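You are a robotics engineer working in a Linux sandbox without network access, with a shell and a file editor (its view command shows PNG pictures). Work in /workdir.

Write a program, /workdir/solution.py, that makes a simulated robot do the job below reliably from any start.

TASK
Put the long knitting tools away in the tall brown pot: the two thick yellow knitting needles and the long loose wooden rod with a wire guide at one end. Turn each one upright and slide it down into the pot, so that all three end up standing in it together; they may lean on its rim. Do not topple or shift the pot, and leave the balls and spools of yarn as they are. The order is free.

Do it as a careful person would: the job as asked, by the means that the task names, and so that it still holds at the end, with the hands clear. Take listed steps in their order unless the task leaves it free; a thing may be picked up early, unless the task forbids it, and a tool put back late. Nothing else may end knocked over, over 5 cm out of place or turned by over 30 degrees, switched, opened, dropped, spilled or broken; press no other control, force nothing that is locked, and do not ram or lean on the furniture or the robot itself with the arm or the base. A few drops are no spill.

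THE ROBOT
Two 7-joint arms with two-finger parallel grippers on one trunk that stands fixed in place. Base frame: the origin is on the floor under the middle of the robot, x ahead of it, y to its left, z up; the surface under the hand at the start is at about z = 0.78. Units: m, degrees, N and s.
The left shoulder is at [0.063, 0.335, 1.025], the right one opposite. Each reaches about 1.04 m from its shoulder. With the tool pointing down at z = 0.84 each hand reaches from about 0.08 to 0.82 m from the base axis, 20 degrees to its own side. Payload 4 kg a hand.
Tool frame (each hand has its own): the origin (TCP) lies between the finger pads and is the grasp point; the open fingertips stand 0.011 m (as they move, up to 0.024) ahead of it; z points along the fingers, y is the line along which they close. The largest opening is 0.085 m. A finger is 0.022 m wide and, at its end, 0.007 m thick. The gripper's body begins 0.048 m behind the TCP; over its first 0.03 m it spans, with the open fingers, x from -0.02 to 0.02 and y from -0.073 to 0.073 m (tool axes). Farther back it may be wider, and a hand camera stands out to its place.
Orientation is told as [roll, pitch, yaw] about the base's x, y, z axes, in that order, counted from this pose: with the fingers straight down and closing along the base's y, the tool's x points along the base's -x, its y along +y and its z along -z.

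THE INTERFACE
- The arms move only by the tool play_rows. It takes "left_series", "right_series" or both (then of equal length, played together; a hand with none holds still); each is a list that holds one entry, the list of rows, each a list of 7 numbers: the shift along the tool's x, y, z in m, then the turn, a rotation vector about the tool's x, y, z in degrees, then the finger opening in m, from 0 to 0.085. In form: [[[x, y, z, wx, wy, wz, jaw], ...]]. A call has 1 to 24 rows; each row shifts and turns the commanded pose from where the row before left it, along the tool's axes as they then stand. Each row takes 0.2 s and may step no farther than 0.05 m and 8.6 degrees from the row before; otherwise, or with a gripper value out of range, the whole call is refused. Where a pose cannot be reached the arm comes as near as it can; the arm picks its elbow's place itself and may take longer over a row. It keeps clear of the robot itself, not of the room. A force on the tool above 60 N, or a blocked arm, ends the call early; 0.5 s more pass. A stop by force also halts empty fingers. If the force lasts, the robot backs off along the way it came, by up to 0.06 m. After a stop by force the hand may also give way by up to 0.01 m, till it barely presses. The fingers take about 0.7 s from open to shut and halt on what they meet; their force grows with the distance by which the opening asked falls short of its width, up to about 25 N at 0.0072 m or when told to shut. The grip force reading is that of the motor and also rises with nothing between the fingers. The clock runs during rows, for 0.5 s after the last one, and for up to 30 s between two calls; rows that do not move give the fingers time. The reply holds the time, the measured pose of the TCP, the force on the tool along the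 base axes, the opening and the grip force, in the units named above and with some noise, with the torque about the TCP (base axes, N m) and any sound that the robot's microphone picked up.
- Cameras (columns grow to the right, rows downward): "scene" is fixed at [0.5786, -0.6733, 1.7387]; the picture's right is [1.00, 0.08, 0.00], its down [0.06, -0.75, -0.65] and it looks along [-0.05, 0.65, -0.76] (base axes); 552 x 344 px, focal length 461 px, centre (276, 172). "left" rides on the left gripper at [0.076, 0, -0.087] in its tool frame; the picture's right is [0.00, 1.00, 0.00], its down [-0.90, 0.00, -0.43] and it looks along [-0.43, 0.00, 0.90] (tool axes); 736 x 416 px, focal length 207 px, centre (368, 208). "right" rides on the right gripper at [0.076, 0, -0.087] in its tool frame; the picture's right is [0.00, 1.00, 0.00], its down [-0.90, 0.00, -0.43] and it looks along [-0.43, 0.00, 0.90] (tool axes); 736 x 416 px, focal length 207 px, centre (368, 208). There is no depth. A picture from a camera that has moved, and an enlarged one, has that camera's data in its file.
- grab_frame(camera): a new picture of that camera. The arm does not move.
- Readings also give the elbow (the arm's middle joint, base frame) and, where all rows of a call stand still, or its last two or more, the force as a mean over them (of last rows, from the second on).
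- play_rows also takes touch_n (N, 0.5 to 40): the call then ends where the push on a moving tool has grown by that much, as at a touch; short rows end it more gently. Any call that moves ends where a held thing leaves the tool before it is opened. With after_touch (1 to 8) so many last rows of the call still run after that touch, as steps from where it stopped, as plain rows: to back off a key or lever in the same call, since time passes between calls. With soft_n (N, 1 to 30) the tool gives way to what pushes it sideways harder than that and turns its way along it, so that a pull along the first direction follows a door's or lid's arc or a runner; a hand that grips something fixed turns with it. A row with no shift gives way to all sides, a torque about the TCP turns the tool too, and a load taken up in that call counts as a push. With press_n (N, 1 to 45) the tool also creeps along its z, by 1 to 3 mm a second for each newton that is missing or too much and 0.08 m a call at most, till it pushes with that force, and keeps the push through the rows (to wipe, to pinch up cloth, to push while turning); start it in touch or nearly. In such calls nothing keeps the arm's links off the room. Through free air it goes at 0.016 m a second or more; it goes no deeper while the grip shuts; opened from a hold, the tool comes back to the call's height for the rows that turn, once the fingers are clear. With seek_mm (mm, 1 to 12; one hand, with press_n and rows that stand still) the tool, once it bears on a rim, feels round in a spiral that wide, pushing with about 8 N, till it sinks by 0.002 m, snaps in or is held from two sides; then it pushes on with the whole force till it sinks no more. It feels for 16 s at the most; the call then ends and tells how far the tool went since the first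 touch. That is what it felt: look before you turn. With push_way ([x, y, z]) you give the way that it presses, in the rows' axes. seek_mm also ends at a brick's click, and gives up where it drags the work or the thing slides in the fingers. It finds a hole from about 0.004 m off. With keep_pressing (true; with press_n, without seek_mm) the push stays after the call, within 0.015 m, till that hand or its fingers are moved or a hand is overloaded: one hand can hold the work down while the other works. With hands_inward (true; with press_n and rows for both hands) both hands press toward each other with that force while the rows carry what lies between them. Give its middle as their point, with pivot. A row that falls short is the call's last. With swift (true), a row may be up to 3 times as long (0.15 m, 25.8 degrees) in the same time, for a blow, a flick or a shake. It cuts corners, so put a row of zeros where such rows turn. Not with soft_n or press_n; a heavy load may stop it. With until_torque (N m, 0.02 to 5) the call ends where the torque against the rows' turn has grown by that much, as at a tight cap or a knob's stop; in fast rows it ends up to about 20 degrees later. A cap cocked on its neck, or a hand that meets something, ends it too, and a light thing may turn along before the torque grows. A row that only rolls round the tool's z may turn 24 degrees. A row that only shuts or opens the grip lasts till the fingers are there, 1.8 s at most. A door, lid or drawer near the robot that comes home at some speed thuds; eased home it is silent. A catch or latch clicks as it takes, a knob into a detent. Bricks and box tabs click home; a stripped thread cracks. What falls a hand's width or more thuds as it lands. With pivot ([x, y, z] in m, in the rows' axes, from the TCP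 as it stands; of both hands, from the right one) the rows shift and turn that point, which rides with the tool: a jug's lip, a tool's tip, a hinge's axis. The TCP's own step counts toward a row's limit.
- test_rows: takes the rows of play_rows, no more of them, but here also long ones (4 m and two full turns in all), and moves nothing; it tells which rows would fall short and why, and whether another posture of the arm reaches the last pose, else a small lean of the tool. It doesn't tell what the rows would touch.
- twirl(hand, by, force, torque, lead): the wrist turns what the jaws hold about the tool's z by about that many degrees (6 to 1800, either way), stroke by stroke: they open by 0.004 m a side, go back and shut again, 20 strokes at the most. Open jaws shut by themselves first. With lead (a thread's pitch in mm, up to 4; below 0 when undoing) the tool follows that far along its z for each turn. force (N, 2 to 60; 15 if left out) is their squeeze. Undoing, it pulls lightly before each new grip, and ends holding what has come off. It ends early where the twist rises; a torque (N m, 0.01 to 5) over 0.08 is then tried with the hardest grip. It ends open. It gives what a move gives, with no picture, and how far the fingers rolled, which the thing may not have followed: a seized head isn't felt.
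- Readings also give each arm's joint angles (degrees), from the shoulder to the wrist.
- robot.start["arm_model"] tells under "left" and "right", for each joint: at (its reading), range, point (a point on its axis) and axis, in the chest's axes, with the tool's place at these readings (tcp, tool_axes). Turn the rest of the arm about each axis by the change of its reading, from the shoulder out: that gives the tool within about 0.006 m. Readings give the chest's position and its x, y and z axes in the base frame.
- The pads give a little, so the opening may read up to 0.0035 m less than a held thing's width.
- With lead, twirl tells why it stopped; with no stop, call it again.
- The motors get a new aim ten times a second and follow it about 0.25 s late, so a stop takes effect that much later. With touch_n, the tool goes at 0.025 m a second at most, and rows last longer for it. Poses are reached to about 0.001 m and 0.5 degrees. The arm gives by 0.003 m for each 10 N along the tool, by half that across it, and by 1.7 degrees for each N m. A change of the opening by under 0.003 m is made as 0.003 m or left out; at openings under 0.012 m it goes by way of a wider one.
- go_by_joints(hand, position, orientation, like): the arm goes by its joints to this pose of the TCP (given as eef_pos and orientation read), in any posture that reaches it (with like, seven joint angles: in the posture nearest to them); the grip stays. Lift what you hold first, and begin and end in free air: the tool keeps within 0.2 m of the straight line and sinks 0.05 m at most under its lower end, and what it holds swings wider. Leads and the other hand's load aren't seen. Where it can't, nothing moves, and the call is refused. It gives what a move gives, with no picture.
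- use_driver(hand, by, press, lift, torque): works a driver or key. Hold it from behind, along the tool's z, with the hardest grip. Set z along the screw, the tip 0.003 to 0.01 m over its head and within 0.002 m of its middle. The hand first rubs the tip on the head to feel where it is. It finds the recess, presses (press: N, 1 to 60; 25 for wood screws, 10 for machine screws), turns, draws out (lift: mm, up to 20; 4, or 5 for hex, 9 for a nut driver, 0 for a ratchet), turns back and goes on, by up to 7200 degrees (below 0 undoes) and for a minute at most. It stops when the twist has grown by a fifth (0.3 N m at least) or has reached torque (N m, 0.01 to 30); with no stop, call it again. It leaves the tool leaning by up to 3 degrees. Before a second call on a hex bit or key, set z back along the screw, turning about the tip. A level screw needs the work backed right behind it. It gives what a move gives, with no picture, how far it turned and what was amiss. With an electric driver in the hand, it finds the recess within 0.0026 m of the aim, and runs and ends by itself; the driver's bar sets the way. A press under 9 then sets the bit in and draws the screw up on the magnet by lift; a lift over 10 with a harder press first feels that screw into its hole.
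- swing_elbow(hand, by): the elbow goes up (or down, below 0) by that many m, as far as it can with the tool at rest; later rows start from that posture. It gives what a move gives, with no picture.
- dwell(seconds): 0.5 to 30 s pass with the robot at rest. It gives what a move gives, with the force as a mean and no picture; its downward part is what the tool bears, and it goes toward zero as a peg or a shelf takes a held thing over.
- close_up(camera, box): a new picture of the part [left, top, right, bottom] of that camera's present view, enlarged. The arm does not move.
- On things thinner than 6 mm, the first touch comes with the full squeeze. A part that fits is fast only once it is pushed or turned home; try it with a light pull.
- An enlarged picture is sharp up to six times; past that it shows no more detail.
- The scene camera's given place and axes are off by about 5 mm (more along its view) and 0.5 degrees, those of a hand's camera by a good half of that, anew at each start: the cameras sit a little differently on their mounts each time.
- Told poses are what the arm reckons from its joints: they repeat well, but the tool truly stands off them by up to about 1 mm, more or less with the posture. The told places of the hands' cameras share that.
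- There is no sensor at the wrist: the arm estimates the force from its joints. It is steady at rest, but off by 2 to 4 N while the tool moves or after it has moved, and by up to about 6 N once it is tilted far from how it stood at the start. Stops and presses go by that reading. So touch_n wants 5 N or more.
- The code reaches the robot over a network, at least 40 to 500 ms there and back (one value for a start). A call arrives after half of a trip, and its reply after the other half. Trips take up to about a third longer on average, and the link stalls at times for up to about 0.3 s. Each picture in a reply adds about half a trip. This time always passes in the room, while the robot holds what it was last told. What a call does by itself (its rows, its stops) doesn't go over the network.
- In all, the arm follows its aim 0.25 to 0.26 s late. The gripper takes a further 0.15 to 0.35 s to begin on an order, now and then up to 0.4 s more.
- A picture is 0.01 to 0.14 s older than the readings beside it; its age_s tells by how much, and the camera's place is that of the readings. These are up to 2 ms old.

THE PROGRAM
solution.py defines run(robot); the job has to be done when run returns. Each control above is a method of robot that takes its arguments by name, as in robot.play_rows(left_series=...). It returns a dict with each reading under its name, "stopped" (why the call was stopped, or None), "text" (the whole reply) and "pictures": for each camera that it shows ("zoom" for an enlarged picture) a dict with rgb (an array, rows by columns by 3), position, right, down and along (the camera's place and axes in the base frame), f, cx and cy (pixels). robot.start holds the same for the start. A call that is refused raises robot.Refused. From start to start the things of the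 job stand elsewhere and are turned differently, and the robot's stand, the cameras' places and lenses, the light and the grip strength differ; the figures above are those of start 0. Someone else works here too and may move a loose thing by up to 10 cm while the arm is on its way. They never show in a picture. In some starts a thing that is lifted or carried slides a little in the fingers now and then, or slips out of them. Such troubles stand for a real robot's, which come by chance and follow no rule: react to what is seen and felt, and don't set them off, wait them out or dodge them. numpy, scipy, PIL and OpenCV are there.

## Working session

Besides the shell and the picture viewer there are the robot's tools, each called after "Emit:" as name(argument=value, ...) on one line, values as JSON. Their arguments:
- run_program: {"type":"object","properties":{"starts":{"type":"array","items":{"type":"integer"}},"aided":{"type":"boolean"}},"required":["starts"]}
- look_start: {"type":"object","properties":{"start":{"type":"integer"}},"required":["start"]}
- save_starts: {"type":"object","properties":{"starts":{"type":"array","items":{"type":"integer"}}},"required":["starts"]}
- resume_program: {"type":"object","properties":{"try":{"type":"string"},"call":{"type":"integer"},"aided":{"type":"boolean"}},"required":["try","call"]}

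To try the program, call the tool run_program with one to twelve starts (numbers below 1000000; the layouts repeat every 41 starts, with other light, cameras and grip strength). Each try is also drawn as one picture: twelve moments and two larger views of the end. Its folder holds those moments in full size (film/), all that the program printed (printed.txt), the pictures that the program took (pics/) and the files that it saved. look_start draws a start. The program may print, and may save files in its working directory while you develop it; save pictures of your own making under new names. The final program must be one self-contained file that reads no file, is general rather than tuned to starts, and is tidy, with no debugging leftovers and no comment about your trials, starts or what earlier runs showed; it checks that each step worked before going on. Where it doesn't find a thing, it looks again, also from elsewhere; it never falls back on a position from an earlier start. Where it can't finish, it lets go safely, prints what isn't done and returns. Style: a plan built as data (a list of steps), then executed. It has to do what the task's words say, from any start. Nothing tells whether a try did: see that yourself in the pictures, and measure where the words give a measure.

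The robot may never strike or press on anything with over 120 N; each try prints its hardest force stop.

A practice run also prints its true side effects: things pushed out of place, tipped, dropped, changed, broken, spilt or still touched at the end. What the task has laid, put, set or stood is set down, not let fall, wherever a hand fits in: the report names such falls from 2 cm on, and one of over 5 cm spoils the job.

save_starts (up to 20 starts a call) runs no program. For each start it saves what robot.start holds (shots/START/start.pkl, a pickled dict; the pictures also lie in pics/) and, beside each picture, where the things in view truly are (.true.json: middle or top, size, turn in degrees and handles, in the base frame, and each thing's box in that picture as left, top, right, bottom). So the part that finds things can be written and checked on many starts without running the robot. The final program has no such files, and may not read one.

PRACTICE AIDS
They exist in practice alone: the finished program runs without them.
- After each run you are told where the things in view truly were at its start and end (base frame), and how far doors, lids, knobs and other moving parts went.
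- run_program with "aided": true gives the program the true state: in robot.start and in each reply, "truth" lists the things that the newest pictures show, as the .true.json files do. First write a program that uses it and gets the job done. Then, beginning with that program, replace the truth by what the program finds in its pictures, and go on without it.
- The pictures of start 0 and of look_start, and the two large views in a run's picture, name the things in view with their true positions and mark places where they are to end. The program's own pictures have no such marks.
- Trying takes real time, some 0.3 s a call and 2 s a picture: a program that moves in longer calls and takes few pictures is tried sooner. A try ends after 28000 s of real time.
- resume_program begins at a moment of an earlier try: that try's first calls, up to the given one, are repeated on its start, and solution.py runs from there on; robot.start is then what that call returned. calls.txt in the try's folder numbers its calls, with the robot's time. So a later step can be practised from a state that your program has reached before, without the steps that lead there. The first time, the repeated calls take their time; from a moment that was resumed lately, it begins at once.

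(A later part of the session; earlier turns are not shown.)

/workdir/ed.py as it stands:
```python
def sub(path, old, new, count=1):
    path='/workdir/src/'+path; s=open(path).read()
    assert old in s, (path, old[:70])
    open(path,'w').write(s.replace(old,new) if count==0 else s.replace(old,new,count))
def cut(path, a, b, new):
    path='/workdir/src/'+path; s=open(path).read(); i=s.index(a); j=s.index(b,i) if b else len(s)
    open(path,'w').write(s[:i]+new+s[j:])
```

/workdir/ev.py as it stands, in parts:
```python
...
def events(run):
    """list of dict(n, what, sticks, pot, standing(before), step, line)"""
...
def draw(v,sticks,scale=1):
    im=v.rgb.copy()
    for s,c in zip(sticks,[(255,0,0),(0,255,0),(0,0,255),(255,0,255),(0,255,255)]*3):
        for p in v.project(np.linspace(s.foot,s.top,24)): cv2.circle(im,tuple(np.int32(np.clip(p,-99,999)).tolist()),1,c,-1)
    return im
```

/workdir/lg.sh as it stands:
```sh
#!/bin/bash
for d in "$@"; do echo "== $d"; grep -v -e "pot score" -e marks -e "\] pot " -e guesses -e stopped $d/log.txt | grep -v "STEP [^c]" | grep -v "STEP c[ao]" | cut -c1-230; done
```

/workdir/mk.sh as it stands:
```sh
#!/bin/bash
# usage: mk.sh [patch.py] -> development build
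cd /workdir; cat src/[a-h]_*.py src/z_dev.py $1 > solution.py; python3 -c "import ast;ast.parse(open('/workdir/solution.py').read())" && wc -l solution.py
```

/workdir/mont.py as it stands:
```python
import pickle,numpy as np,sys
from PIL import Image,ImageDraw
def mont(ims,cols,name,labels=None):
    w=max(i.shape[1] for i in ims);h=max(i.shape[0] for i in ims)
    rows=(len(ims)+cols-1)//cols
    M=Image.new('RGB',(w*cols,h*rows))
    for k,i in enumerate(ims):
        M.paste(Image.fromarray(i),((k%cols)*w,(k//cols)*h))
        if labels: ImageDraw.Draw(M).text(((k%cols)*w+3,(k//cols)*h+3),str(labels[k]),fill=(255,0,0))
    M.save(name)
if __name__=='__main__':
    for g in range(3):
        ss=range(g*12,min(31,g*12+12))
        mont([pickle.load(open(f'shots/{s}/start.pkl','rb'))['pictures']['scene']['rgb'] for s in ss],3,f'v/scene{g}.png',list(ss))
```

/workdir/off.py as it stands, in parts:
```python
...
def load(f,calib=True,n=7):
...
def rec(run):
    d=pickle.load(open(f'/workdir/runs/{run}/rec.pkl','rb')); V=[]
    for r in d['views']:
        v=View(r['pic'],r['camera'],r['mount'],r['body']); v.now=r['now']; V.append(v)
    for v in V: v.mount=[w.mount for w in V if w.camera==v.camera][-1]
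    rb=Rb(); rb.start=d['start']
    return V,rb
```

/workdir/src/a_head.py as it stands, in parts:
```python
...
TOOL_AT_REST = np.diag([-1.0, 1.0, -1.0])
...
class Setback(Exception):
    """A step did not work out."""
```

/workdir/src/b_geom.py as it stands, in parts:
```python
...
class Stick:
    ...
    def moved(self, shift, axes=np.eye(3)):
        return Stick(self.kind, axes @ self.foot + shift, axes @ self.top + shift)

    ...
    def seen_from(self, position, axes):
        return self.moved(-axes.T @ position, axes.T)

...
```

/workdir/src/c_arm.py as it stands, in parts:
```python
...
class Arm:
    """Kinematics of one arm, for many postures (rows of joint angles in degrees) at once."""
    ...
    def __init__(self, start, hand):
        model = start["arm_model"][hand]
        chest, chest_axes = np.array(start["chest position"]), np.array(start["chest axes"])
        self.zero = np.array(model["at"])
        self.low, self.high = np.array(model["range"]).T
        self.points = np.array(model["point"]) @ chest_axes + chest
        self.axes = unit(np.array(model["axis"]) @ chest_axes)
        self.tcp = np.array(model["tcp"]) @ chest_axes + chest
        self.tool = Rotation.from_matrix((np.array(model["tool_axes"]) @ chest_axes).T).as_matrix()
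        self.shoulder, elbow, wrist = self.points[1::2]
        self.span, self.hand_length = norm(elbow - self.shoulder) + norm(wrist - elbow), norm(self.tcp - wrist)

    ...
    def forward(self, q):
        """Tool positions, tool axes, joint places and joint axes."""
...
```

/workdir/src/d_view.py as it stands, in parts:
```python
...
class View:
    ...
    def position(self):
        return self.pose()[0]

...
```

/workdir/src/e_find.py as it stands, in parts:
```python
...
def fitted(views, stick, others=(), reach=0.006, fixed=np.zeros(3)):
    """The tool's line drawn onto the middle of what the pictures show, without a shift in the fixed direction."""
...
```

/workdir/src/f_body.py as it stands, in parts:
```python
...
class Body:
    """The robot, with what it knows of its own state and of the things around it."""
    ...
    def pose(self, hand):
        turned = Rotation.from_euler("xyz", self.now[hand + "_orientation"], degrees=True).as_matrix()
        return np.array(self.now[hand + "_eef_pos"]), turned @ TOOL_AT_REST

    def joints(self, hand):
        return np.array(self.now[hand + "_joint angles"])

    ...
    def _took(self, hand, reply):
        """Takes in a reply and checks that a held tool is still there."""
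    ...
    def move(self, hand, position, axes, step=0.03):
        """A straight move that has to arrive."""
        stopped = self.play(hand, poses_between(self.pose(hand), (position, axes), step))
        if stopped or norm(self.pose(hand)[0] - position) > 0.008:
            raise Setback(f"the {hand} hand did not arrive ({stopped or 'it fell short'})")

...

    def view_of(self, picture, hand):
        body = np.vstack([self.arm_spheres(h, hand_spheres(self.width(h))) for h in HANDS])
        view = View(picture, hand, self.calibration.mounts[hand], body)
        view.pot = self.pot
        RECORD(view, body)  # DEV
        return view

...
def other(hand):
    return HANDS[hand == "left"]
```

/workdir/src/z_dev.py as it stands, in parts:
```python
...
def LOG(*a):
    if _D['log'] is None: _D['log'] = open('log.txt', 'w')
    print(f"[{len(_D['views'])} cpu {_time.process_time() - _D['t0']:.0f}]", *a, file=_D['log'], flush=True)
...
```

Emit:
run_program(starts=[8,9,7,12,13,14,15,16])

```text
start 8: the program ran to its end; ended at 390 s after 191 calls; force stops 0; side effects: none; picture: runs/014_start8/film.png
truly, at the start (base frame, m): thick knitting needle middle [0.864, 0.018, 0.862], turned 137.0 degrees; needle pot middle [0.44, -0.16, 0.88], turned -90.0 degrees; thick knitting needle middle [0.837, -0.003, 0.844], turned -48.0 degrees; thread-guide mast middle [0.326, 0.084, 0.785], turned -65.0 degrees; ball of ladder ribbon middle [0.613, 0.104, 0.833], turned 75.0 degrees
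truly, at the end (base frame, m): thick knitting needle middle [0.474, -0.152, 0.977], turned -110.0 degrees; needle pot middle [0.44, -0.16, 0.88], turned -90.0 degrees; thick knitting needle middle [0.455, -0.191, 0.974], turned 61.0 degrees; thread-guide mast middle [0.411, -0.156, 0.938], turned 8.0 degrees
truly, parts that move: kitchen scale tare button slides from 0 (shut) to 2 (open) mm: -0 at the start, -0 to -0 on the way, -0 at the end; lever of the button press turns from 0 (shut) to 62 (open) degrees: -0 at the start, -0 to -0 on the way, -0 at the end
All three tools stand in the pot.

start 9: the program crashed; ended at 178 s after 92 calls; force stops 0; side effects: needle yellow is still touched; picture: runs/014_start9/film.png
truly, at the start (base frame, m): thick knitting needle middle [0.864, -0.082, 0.862], turned 137.0 degrees; needle pot middle [0.44, -0.26, 0.88], turned -90.0 degrees; thick knitting needle middle [0.837, -0.103, 0.844], turned -48.0 degrees; thread-guide mast middle [0.326, -0.016, 0.785], turned -65.0 degrees; ball of ladder ribbon middle [0.613, 0.004, 0.833], turned 75.0 degrees
truly, at the end (base frame, m): thick knitting needle middle [0.468, -0.283, 0.98], turned -142.0 degrees; needle pot middle [0.44, -0.26, 0.88], turned -90.0 degrees; thick knitting needle middle [0.838, -0.103, 0.999], turned -49.0 degrees; thread-guide mast middle [0.326, -0.016, 0.785], turned -65.0 degrees; ball of ladder ribbon middle [0.772, -0.041, 0.837], turned 92.0 degrees; roll of cotton twine middle [0.686, -0.113, 0.836], turned 79.0 degrees; ball of ladder ribbon middle [0.843, -0.036, 0.837], turned 90.0 degrees; ball of ladder ribbon middle [0.693, -0.027, 0.832], turned 80.0 degrees; cone of nylon thread middle [0.977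, -0.138, 0.831], turned 101.0 degrees; spool of rayon cord middle [0.812, 0.049, 0.832], turned 92.0 degrees; cone of nylon thread middle [0.977, -0.065, 0.823], turned 97.0 degrees; wrapped ball of striped viscose middle [0.706, 0.064, 0.835], turned 73.0 degrees; ball of ladder ribbon middle [0.613, 0.004, 0.833], turned 75.0 degrees; lever of the button press middle [0.543, 0.632, 1.087], turned to -0.0 degrees (shut 0.0, open 62.0); cone of nylon thread middle [0.975, 0.004, 0.825], turned 92.0 degrees; spool of waxed cord middle [0.645, 0.106, 0.815], turned 153.0 degrees
truly, parts that move: row key of the counter slides from 0 (shut) to 2 (open) mm: -0 at the start, -0 to -0 on the way, -0 at the end; ram of the button press slides from 0 (shut) to 48 (open) mm: 0 at the start, 0 to 0 on the way, 0 at the end; kitchen scale tare button slides from 0 (shut) to 2 (open) mm: -0 at the start, -0 to -0 on the way, -0 at the end; lever of the button press turns from 0 (shut) to 62 (open) degrees: -0 at the start, -0 to -0 on the way, -0 at the end
REFUSED right [-13.6  62.9 -31.3  41.4 -26.   67.9  39.2] [ 1.9777 16.4788 -7.9762 44.0734 21.1129 88.6239 78.4047]
Traceback (most recent call last):
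  File "solution.py", line 1014, in _piece
    stopped = self._took(hand, self.robot.go_by_joints(
                               ~~~~~~~~~~~~~~~~~~~~~~~^
Refused: it found no way there; nothing moved

During handling of the above exception, another exception occurred:

Traceback (most recent call last):
  File "solution.py", line 1685, in run
    try: _run(robot)
         ~~~~^^^^^^^
  File "solution.py", line 1641, in run
    step(*arguments)
    ~~~~^^^^^^^^^^^^
  File "solution.py", line 1479, in carry
    trail = trails[body.travel(hand, trails[:, 0])]
                   ~~~~~~~~~~~^^^^^^^^^^^^^^^^^^^^
  File "solution.py", line 1004, in travel
    self._piece(hand, begin, end, gap_of)
    ~~~~~~~~~~~^^^^^^^^^^^^^^^^^^^^^^^^^^
  File "solution.py", line 1021, in _piece
    if not smooth[0] or gap_of(trail[0]).min() < min(0.015, gap_of(trail[0, 0])[0] - 0.004):
                                                            ~~~~~~~~~~~~~~~~~~~^^^
IndexError: too many indices for array: array is 0-dimensional, but 1 were indexed

start 7: the program ran to its end; ended at 369 s after 190 calls; force stops 0; side effects: none; picture: runs/014_start7/film.png
truly, at the start (base frame, m): thick knitting needle middle [0.864, 0.018, 0.862], turned 137.0 degrees; needle pot middle [0.44, -0.16, 0.88], turned -90.0 degrees; thick knitting needle middle [0.837, -0.003, 0.844], turned -48.0 degrees; thread-guide mast middle [0.326, 0.084, 0.785], turned -65.0 degrees; ball of ladder ribbon middle [0.613, 0.104, 0.833], turned 75.0 degrees
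truly, at the end (base frame, m): thick knitting needle middle [0.474, -0.149, 0.979], turned -110.0 degrees; needle pot middle [0.44, -0.16, 0.88], turned -90.0 degrees; thick knitting needle middle [0.425, -0.13, 0.974], turned 177.0 degrees; thread-guide mast middle [0.446, -0.19, 0.943], turned 157.0 degrees; lever of the button press middle [0.543, 0.732, 1.087], turned to -0.0 degrees (shut 0.0, open 62.0)
truly, parts that move: kitchen scale tare button slides from 0 (shut) to 2 (open) mm: -0 at the start, -0 to -0 on the way, -0 at the end; lever of the button press turns from 0 (shut) to 62 (open) degrees: -0 at the start, -0 to -0 on the way, -0 at the end
All three tools stand in the pot.

start 12: the program crashed; ended at 457 s after 259 calls; force stops 0; side effects: none; picture: runs/014_start12/film.png
truly, at the start (base frame, m): thick knitting needle middle [0.864, -0.032, 0.862], turned 137.0 degrees; needle pot middle [0.44, -0.21, 0.88], turned -90.0 degrees; thick knitting needle middle [0.837, -0.053, 0.844], turned -48.0 degrees; thread-guide mast middle [0.326, 0.034, 0.785], turned -65.0 degrees; ball of ladder ribbon middle [0.613, 0.054, 0.833], turned 75.0 degrees
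truly, at the end (base frame, m): thick knitting needle middle [0.473, -0.222, 0.979], turned -126.0 degrees; needle pot middle [0.44, -0.21, 0.88], turned -90.0 degrees; thick knitting needle middle [0.425, -0.242, 0.978], turned 52.0 degrees; thread-guide mast middle [0.32, 0.029, 0.785], turned -65.0 degrees; spool of waxed cord middle [0.645, 0.156, 0.815], turned 153.0 degrees; slack turn of waxed cord middle [0.636, 0.205, 0.798]; ball of ladder ribbon middle [0.613, 0.054, 0.833], turned 75.0 degrees
truly, parts that move: kitchen scale tare button slides from 0 (shut) to 2 (open) mm: -0 at the start, -0 to -0 on the way, -0 at the end; lever of the button press turns from 0 (shut) to 62 (open) degrees: -0 at the start, -0 to -0 on the way, -0 at the end; ram of the button press slides from 0 (shut) to 48 (open) mm: 0 at the start, 0 to 0 on the way, 0 at the end
o way into the pot was found.
REFUSED left [-17.1  11.5  -0.1  79.2 -40.2  94.7  24.4] [  1.2025  59.5204 -19.7872  77.4933 -73.7979  91.6711  40.8175]
Traceback (most recent call last):
  File "solution.py", line 1014, in _piece
    stopped = self._took(hand, self.robot.go_by_joints(
                               ~~~~~~~~~~~~~~~~~~~~~~~^
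Refused: it found no way there; nothing moved

During handling of the above exception, another exception occurred:

Traceback (most recent call last):
  File "solution.py", line 1685, in run
    try: _run(robot)
         ~~~~^^^^^^^
  File "solution.py", line 1638, in run
    job.survey()
    ~~~~~~~~~~^^
  File "solution.py", line 1375, in survey
    self.count_standing(views + self.side_pictures(HANDS[int(body.pot[1] > 0)], views[-1:]))
                                ~~~~~~~~~~~~~~~~~~^^^^^^^^^^^^^^^^^^^^^^^^^^^^^^^^^^^^^^^^^
  File "solution.py", line 1343, in side_pictures
    self.face_pot(hand, 0.2, 0.07, [view.position - self.body.pot for view in earlier])
    ~~~~~~~~~~~~~^^^^^^^^^^^^^^^^^^^^^^^^^^^^^^^^^^^^^^^^^^^^^^^^^^^^^^^^^^^^^^^^^^^^^^
  File "solution.py", line 1339, in face_pot
    self.body.aim(hand, self.body.pot + eyes, targets, costs, room=STEREO + 0.015)
    ~~~~~~~~~~~~~^^^^^^^^^^^^^^^^^^^^^^^^^^^^^^^^^^^^^^^^^^^^^^^^^^^^^^^^^^^^^^^^^
  File "solution.py", line 1082, in aim
    self.travel(hand, q[np.argsort(cost)][::2])
    ~~~~~~~~~~~^^^^^^^^^^^^^^^^^^^^^^^^^^^^^^^^
  File "solution.py", line 1004, in travel
    self._piece(hand, begin, end, gap_of)
    ~~~~~~~~~~~^^^^^^^^^^^^^^^^^^^^^^^^^^
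  File "solution.py", line 1021, in _piece
    if not smooth[0] or gap_of(trail[0]).min() < min(0.015, gap_of(trail[0, 0])[0] - 0.004):
                                                            ~~~~~~~~~~~~~~~~~~~^^^
IndexError: too many indices for array: array is 0-dimensional, but 1 were indexed

start 13: the program ran to its end; ended at 333 s after 209 calls; force stops 0; side effects: none; picture: runs/014_start13/film.png
truly, at the start (base frame, m): thick knitting needle middle [0.864, 0.018, 0.862], turned 137.0 degrees; needle pot middle [0.44, -0.16, 0.88], turned -90.0 degrees; thick knitting needle middle [0.837, -0.003, 0.844], turned -48.0 degrees; thread-guide mast middle [0.326, 0.084, 0.785], turned -65.0 degrees
truly, at the end (base frame, m): thick knitting needle middle [0.468, -0.137, 0.98], turned -117.0 degrees; needle pot middle [0.44, -0.16, 0.88], turned -90.0 degrees; thick knitting needle middle [0.446, -0.194, 0.977], turned 54.0 degrees; thread-guide mast middle [0.425, -0.141, 0.937], turned -10.0 degrees; lever of the button press middle [0.543, 0.732, 1.087], turned to -0.0 degrees (shut 0.0, open 62.0)
truly, parts that move: kitchen scale tare button slides from 0 (shut) to 2 (open) mm: -0 at the start, -0 to -0 on the way, -0 at the end; lever of the button press turns from 0 (shut) to 62 (open) degrees: -0 at the start, -0 to -0 on the way, -0 at the end
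All three tools stand in the pot.

start 14: the program ran to its end; ended at 382 s after 188 calls; force stops 0; side effects: none; picture: runs/014_start14/film.png
truly, at the start (base frame, m): thick knitting needle middle [0.914, 0.018, 0.862], turned 137.0 degrees; needle pot middle [0.49, -0.16, 0.88], turned -90.0 degrees; thick knitting needle middle [0.887, -0.003, 0.844], turned -48.0 degrees; thread-guide mast middle [0.376, 0.084, 0.785], turned -65.0 degrees
truly, at the end (base frame, m): thick knitting needle middle [0.524, -0.171, 0.979], turned -125.0 degrees; needle pot middle [0.49, -0.16, 0.88], turned -90.0 degrees; thick knitting needle middle [0.503, -0.192, 0.975], turned 133.0 degrees; thread-guide mast middle [0.465, -0.155, 0.939], turned 58.0 degrees; lever of the button press middle [0.593, 0.732, 1.087], turned to -0.0 degrees (shut 0.0, open 62.0)
truly, parts that move: kitchen scale tare button slides from 0 (shut) to 2 (open) mm: -0 at the start, -0 to -0 on the way, -0 at the end; lever of the button press turns from 0 (shut) to 62 (open) degrees: -0 at the start, -0 to -0 on the way, -0 at the end
All three tools stand in the pot.

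start 15: the program ran to its end; ended at 354 s after 210 calls; force stops 0; side effects: none; picture: runs/014_start15/film.png
truly, at the start (base frame, m): thick knitting needle middle [0.864, 0.018, 0.862], turned 137.0 degrees; needle pot middle [0.44, -0.16, 0.88], turned -90.0 degrees; thick knitting needle middle [0.837, -0.003, 0.844], turned -48.0 degrees; thread-guide mast middle [0.326, 0.084, 0.785], turned -65.0 degrees; ball of ladder ribbon middle [0.613, 0.104, 0.833], turned 75.0 degrees; kitchen scale tare button middle [0.584, -0.385, 0.799], slid to -0.0 (shut 0.0, open 0.002)
truly, at the end (base frame, m): thick knitting needle middle [0.473, -0.15, 0.977], turned -111.0 degrees; needle pot middle [0.44, -0.16, 0.88], turned -90.0 degrees; thick knitting needle middle [0.419, -0.134, 0.974], turned 178.0 degrees; thread-guide mast middle [0.449, -0.186, 0.941], turned 159.0 degrees
truly, parts that move: kitchen scale tare button slides from 0 (shut) to 2 (open) mm: -0 at the start, -0 to -0 on the way, -0 at the end; lever of the button press turns from 0 (shut) to 62 (open) degrees: -0 at the start, -0 to -0 on the way, -0 at the end
All three tools stand in the pot.

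start 16: the program ran to its end; ended at 375 s after 191 calls; force stops 0; side effects: none; picture: runs/014_start16/film.png
truly, at the start (base frame, m): thick knitting needle middle [0.864, -0.032, 0.862], turned 137.0 degrees; needle pot middle [0.44, -0.21, 0.88], turned -90.0 degrees; thick knitting needle middle [0.837, -0.053, 0.844], turned -48.0 degrees; thread-guide mast middle [0.326, 0.034, 0.785], turned -65.0 degrees; ball of ladder ribbon middle [0.613, 0.054, 0.833], turned 75.0 degrees
truly, at the end (base frame, m): thick knitting needle middle [0.474, -0.22, 0.979], turned -127.0 degrees; needle pot middle [0.44, -0.21, 0.88], turned -90.0 degrees; thick knitting needle middle [0.44, -0.175, 0.978], turned 70.0 degrees; thread-guide mast middle [0.429, -0.201, 0.941], turned 165.0 degrees
truly, parts that move: kitchen scale tare button slides from 0 (shut) to 2 (open) mm: -0 at the start, -0 to -0 on the way, -0 at the end; ram of the button press slides from 0 (shut) to 48 (open) mm: 0 at the start, 0 to 0 on the way, 0 at the end; lever of the button press turns from 0 (shut) to 62 (open) degrees: -0 at the start, -0 to -0 on the way, -0 at the end
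All three tools stand in the pot.
```

```bash
cd /workdir && cat runs/014_start12/printed.txt | head -5; ./lg.sh runs/014_start12 | grep -v -e "\] left" -e width | cut -c1-200 | sed -n '12,42p'; cat > t34.py <<'E'
from ev import *
for run,hand,a,b in (('014_start9','right',[-13.6,62.9,-31.3,41.4,-26,67.9,39.2],[1.9777,16.4788,-7.9762,44.0734,21.1129,88.6239,78.4047]),('014_start12','left',[-17.1,11.5,-0.1,79.2,-40.2,94.7,24.4],[1.2025,59.5204,-19.7872,77.4933,-73.7979,91.6711,40.8175])):
    V,rb=rec(run); arm=Arm(rb.start,hand); p,r,pl,_=arm.forward(np.linspace(a,b,7)); print(p, r[[0,-1],:,2], arm.low, arm.high); print(pl[[0,-1]][:,[3,5]])
    print(V[-1].now[other(hand)+'_joint angles'],V[-1].now[other(hand)+'_eef_pos'])
E
python3 t34.py
```

```text
Setback: no way into the pot was found.
REFUSED left [-17.1  11.5  -0.1  79.2 -40.2  94.7  24.4] [  1.2025  59.5204 -19.7872  77.4933 -73.7979  91.6711  40.8175]
Traceback (most recent call last):
  File "solution.py", line 1014, in _piece
    stopped = self._took(hand, self.robot.go_by_joints(
[15 cpu 23] down [-0.0164  0.0067  0.7804]
[19 cpu 24] standing <kni foot [ 0.428 -0.207  0.797] top [ 0.521 -0.241  1.168] h -20 el 75> [1, 0]
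[19 cpu 24] STEP choose 129.6
[19 cpu 27] grasp right (25, 1, 0.135)  down 0.6 own 1.48 total 2.58 [-12.5165  54.7392  -6.8247  51.2654 -49.5675  74.7055  53.2227]
[22 cpu 29] close <kni foot [ 0.684 -0.151  0.788] top [0.992 0.052 0.895] h 33 el 16>
[22 cpu 33] grasp right (25, 1, 0.135)  down 0.59 own 1.66 total 2.28 [-12.6884  56.2776  -7.7242  54.3142 -50.8827  70.9265  57.4016]
[23 cpu 33] recheck 0.88 [-0.0001  0.0001  0.0001] [-0.0004  0.0004  0.0004]
[26 cpu 36] held <kni foot [ 0.446 -0.219  1.024] top [ 0.431 -0.202  1.407] h 132 el 87> [ 0.0051 -0.0059 -0.0111] [-0.0107  0.0103 -0.0117]
[26 cpu 36] way in [-0.006  0.022  0.785] [-0.01   0.018  0.98 ] [-0.0153 -0.0264  0.98  ] room 0.007408739718026003 0.0020837531321316618 0.026161802990204923
[27 cpu 37] glance 0.89 [ 0.0003 -0.0003  0.    ] [ 0.0002 -0.0002  0.    ]
[28 cpu 37] glance 0.89 [-0.0001 -0.0001  0.0065] [-0.0001 -0.0001  0.0055]
[28 cpu 37] down [-0.0079  0.0226  0.7805]
[32 cpu 37] standing <kni foot [ 0.434 -0.193  0.8  ] top [ 0.415 -0.299  1.169] h -100 el 74> <kni foot [ 0.428 -0.206  0.8  ] top [ 0.522 -0.242  1.171] h -21 el 75> [2, 0]
[32 cpu 37] STEP choose 235.2
[32 cpu 40] grasp left (0, -1, 0.04) low down 1.0 own 1.56 total 2.49 [ 54.1602  18.187  -14.4804 104.8198   5.1861  57.6422  84.4343]
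[35 cpu 42] close <woo foot [0.472 0.092 0.79 ] top [ 0.181 -0.043  0.787] h -155 el -1>
[35 cpu 44] grasp left (0, -1, 0.04) low down 1.0 own 1.57 total 2.15 [ 52.5512  18.6218 -18.4604 105.091    7.6363  57.4774  80.8759]
[36 cpu 44] recheck 0.86 [0.0075 0.0053 0.0001] [0.0084 0.0034 0.0001]
[39 cpu 46] held <woo foot [ 0.443 -0.216  1.031] top [ 0.441 -0.208  1.352] h 104 el 89> [ 0.0016 -0.0033 -0.0032] [ 0.0001  0.0027 -0.0032]
[39 cpu 47] way in [0.018 0.018 0.785] [0.006 0.014 0.98 ] [-0.0254  0.0092  0.98  ] room 0.008544155877284288 0.004601320326037549 0.030774848222692133
[40 cpu 47] glance 0.76 [-0.0014  0.0011  0.024 ] [-0.0014  0.0017  0.024 ]
[41 cpu 47] glance 0.86 [ 0.0012 -0.0114 -0.0185] [ 0.0011  0.0037 -0.0175]
[44 cpu 49] held <woo foot [ 0.441 -0.192  1.031] top [ 0.421 -0.2    1.351] h -158 el 86> [-0.0009  0.01   -0.0042] [ 0.0001 -0.0059 -0.0031]
[44 cpu 49] way in [0.018 0.018 0.785] [0.006 0.014 0.98 ] [-0.0254  0.0092  0.98  ] room 0.008544155877284288 0.004601320326025583 0.03130555457395048
[45 cpu 49] glance 0.78 [-0.0004  0.0003  0.006 ] [-0.0004  0.0006  0.006 ]
[46 cpu 49] glance 0.85 [-0.0001 -0.0088  0.0025] [-0.0002  0.0023  0.0035]
[49 cpu 51] held <woo foot [ 0.444 -0.197  1.034] top [ 0.422 -0.202  1.354] h -167 el 86> [-0.0001  0.0074 -0.0009] [-0.0001 -0.0025  0.0001]
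[49 cpu 51] way in [0.018 0.018 0.785] [0.006 0.014 0.98 ] [-0.0254  0.0092  0.98  ] room 0.008544155877284288 0.004601320326029675 0.031180870936510476
[50 cpu 52] glance 0.78 [-0.      0.0063  0.0002] [ 0.     -0.003  -0.0001]
[51 cpu 52] glance 0.78 [ 0.0006 -0.012  -0.0095] [ 0.0005  0.0049 -0.0086]
[54 cpu 53] held <woo foot [ 0.443 -0.199  1.034] top [ 0.422 -0.197  1.355] h 174 el 86> [ 0.0001  0.0065 -0.001 ] [ 0.0004 -0.0021  0.0002]
[[ 0.789 -0.141  0.987]
 [ 0.769 -0.159  1.022]
 [ 0.75  -0.187  1.067]
 [ 0.729 -0.224  1.122]
 [ 0.701 -0.266  1.186]
 [ 0.663 -0.312  1.258]
 [ 0.612 -0.361  1.332]] [[ 0.193  0.777 -0.599]
 [ 0.53  -0.243 -0.813]] [-175. -126. -175.    2. -175. -117. -175.] [175. 126. 175. 145. 175. 117. 175.]
[[[ 0.421 -0.424  1.219]
  [ 0.729 -0.382  1.172]]

 [[ 0.179 -0.332  1.428]
  [ 0.448 -0.285  1.584]]]
[-9.0, -0.1, 2.9, 75.1, 0.2, 69.9, 87.1] [0.531, 0.4286, 1.2732]
[[ 0.472  0.247  1.198]
 [ 0.491  0.189  1.171]
 [ 0.502  0.132  1.146]
 [ 0.505  0.077  1.124]
 [ 0.505  0.025  1.103]
 [ 0.501 -0.023  1.083]
 [ 0.497 -0.067  1.063]] [[ 0.101 -0.642 -0.76 ]
 [-0.409 -0.906  0.113]] [-175. -126. -175.    2. -175. -117. -175.] [175. 126. 175. 145. 175. 117. 175.]
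[[[0.139 0.36  1.437]
  [0.441 0.445 1.433]]

 [[0.422 0.328 1.24 ]
  [0.623 0.214 1.028]]]
[-33.0, 13.4, -17.3, 69.7, -36.6, 99.8, 18.4] [0.4734, -0.2738, 1.2394]
```

```bash
cd /workdir && tail -3 runs/014_start12/calls.txt; tail -3 runs/014_start9/calls.txt; cat > p1.py <<'E'

def run(robot):
    s=robot.start
    hand='right'; a=np.array(s[hand+'_joint angles']); b=np.array([1.9777,16.4788,-7.9762,44.0734,21.1129,88.6239,78.4047])
    arm=Arm(dict(s,arm_model=AM),hand) if 'arm_model' not in s else Arm(s,hand)
    print(a)
    def go(q,like=True):
        p,r,_,_=arm.forward(q); o=Rotation.from_matrix(r[0]@TOOL_AT_REST).as_euler('xyz',degrees=True)
        try:
            x=robot.go_by_joints(hand=hand,position=p[0].tolist(),orientation=o.tolist(),**(dict(like=q.tolist()) if like else {}))
            print('ok',q,x[hand+'_joint angles'],x['clock']); return True
        except robot.Refused as e: print('refused',q,e); return False
    go(b)
    for f in (0.9,0.75,0.5,0.25,0.1):
        if go(a+f*(b-a)): break
    go(b)
E
python3 - <<'E'
import pickle
d=pickle.load(open('/workdir/runs/014_start9/rec.pkl','rb'))
open('/workdir/p1.py','a').write('\nAM='+repr(d['start']['arm_model'])+'\n')
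E
./mk.sh p1.py
```

```text
256 450.8 s go_by_joints
257 452.1 s dwell
258 452.3 s grab_frame
89 172.2 s play_rows
90 173.7 s play_rows
91 175.8 s play_rows
1708 solution.py
```

Emit:
resume_program(try="014_start9", call=91)

```text
start 9: the program ran to its end; ended at 182 s after 4 calls; force stops 0; side effects: needle yellow is still touched; picture: runs/015_start9/film.png
truly, at the start (base frame, m): thick knitting needle middle [0.864, -0.082, 0.862], turned 137.0 degrees; needle pot middle [0.44, -0.26, 0.88], turned -90.0 degrees; thick knitting needle middle [0.837, -0.103, 0.844], turned -48.0 degrees; thread-guide mast middle [0.326, -0.016, 0.785], turned -65.0 degrees; ball of ladder ribbon middle [0.613, 0.004, 0.833], turned 75.0 degrees
truly, at the end (base frame, m): thick knitting needle middle [0.468, -0.283, 0.98], turned -142.0 degrees; needle pot middle [0.44, -0.26, 0.88], turned -90.0 degrees; thick knitting needle middle [0.639, -0.317, 1.298], turned 4.0 degrees; thread-guide mast middle [0.326, -0.016, 0.785], turned -65.0 degrees; lever of the button press middle [0.543, 0.632, 1.087], turned to -0.0 degrees (shut 0.0, open 62.0); ram of the button press middle [0.6, 0.655, 0.961], slid to 0.0 (shut 0.0, open 0.048)
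truly, parts that move: lever of the button press turns from 0 (shut) to 62 (open) degrees: -0 at the start, -0 to -0 on the way, -0 at the end; row key of the counter slides from 0 (shut) to 2 (open) mm: -0 at the start, -0 to -0 on the way, -0 at the end; ram of the button press slides from 0 (shut) to 48 (open) mm: 0 at the start, 0 to 0 on the way, 0 at the end
[-13.6  62.9 -31.3  41.4 -26.   67.9  39.2]
refused [ 1.9777 16.4788 -7.9762 44.0734 21.1129 88.6239 78.4047] it found no way there; nothing moved
refused [  0.4199  21.1209 -10.3086  43.8061  16.4016  86.5515  74.4842] it found no way there; nothing moved
ok [ -1.9167  28.0841 -13.8072  43.4051   9.3347  83.4429  68.6035] [-1.9, 28.2, -14.2, 43.1, 9.8, 83.8, 68.5] 179.9
ok [ 1.9777 16.4788 -7.9762 44.0734 21.1129 88.6239 78.4047] [0.3, 16.7, -10.8, 43.9, 22.2, 88.9, 77.9] 181.4
```

```bash
cd /workdir && python3 - <<'E'
from ed import *
cut('f_body.py','''                        self._piece(hand, begin, end, gap_of)''','''    def view_of''','''                        self._piece(hand, begin, end)
                return index
        raise Setback(f"no clear way for the {hand} arm")

    def _piece(self, hand, begin, end):
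        """A straight piece in joint space; one that the robot refuses is made in halves, or by rows if it is short."""
        (position,), (axes,), _, _ = self.arms[hand].forward(end)
        with warnings.catch_warnings(action="ignore"):
            orientation = Rotation.from_matrix(axes @ TOOL_AT_REST).as_euler("xyz", degrees=True)
        try:
            self._took(hand, self.robot.go_by_joints(hand=hand, position=position.tolist(),
                                                     orientation=orientation.tolist(), like=end.tolist()))
        except self.robot.Refused:
            print("REFUSED", hand, begin, end)  # DEV
            if np.abs(end - begin).max() > 7:
                self._piece(hand, begin, (begin + end) / 2)
                self._piece(hand, (begin + end) / 2, end)
            else:
                self.move(hand, position, axes)
        LOG("joint miss", np.abs(self.joints(hand) - end).max()) if np.abs(self.joints(hand) - end).max() > 6 else 0  # DEV
        if self.now["stopped"] or np.abs(self.joints(hand) - end).max() > 25:
            raise Setback(f"the {hand} arm did not arrive ({self.now['stopped'] or 'it took another posture'})")

''')
E
cat > t35.py <<'E'
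from ev import *
from mont import mont
run='014_start12'; V,rb=rec(run); E=events(run); ims=[];lab=[]
e=[e for e in E if e['what']=='held' and e['n']==39][0]
b=Body(rb); b.now=V[38].now; load=e['sticks'][0].seen_from(*b.pose('left'))
for i in (38,39,40,43,45):
    v=V[i]; v.pot=e['pot']; b.now=v.now; s=load.moved(*b.pose('left')); ax=b.pose('left')[1]
    f=fitted([v],s,e['standing'],0.015,ax[:,1]); print(f.foot-s.foot,f.top-s.top,v.now['left_wrist_force'])
    ims+= [cv2.resize(draw(v,[s,f]+e['standing']),None,fx=1.3,fy=1.3)]; lab.append(str(i))
mont(ims[:4],2,'v/a.png',lab)
E
python3 t35.py
```

```text
Traceback (most recent call last):
  File "/workdir/t35.py", line 3, in <module>
    run='014_start12'; V,rb=rec(run); E=events(run); ims=[];lab=[]
                                        ~~~~~~^^^^^
  File "/workdir/ev.py", line 21, in events
    tail=[nums(x) for x in re.findall(r'\[([^\]]*)\]',rest.split('>')[-1])]))
          ~~~~^^^
  File "/workdir/ev.py", line 3, in nums
    def nums(s): return np.array([float(x) for x in s.split()])
                                  ~~~~~^^^
ValueError: could not convert string to float: '1,'
```

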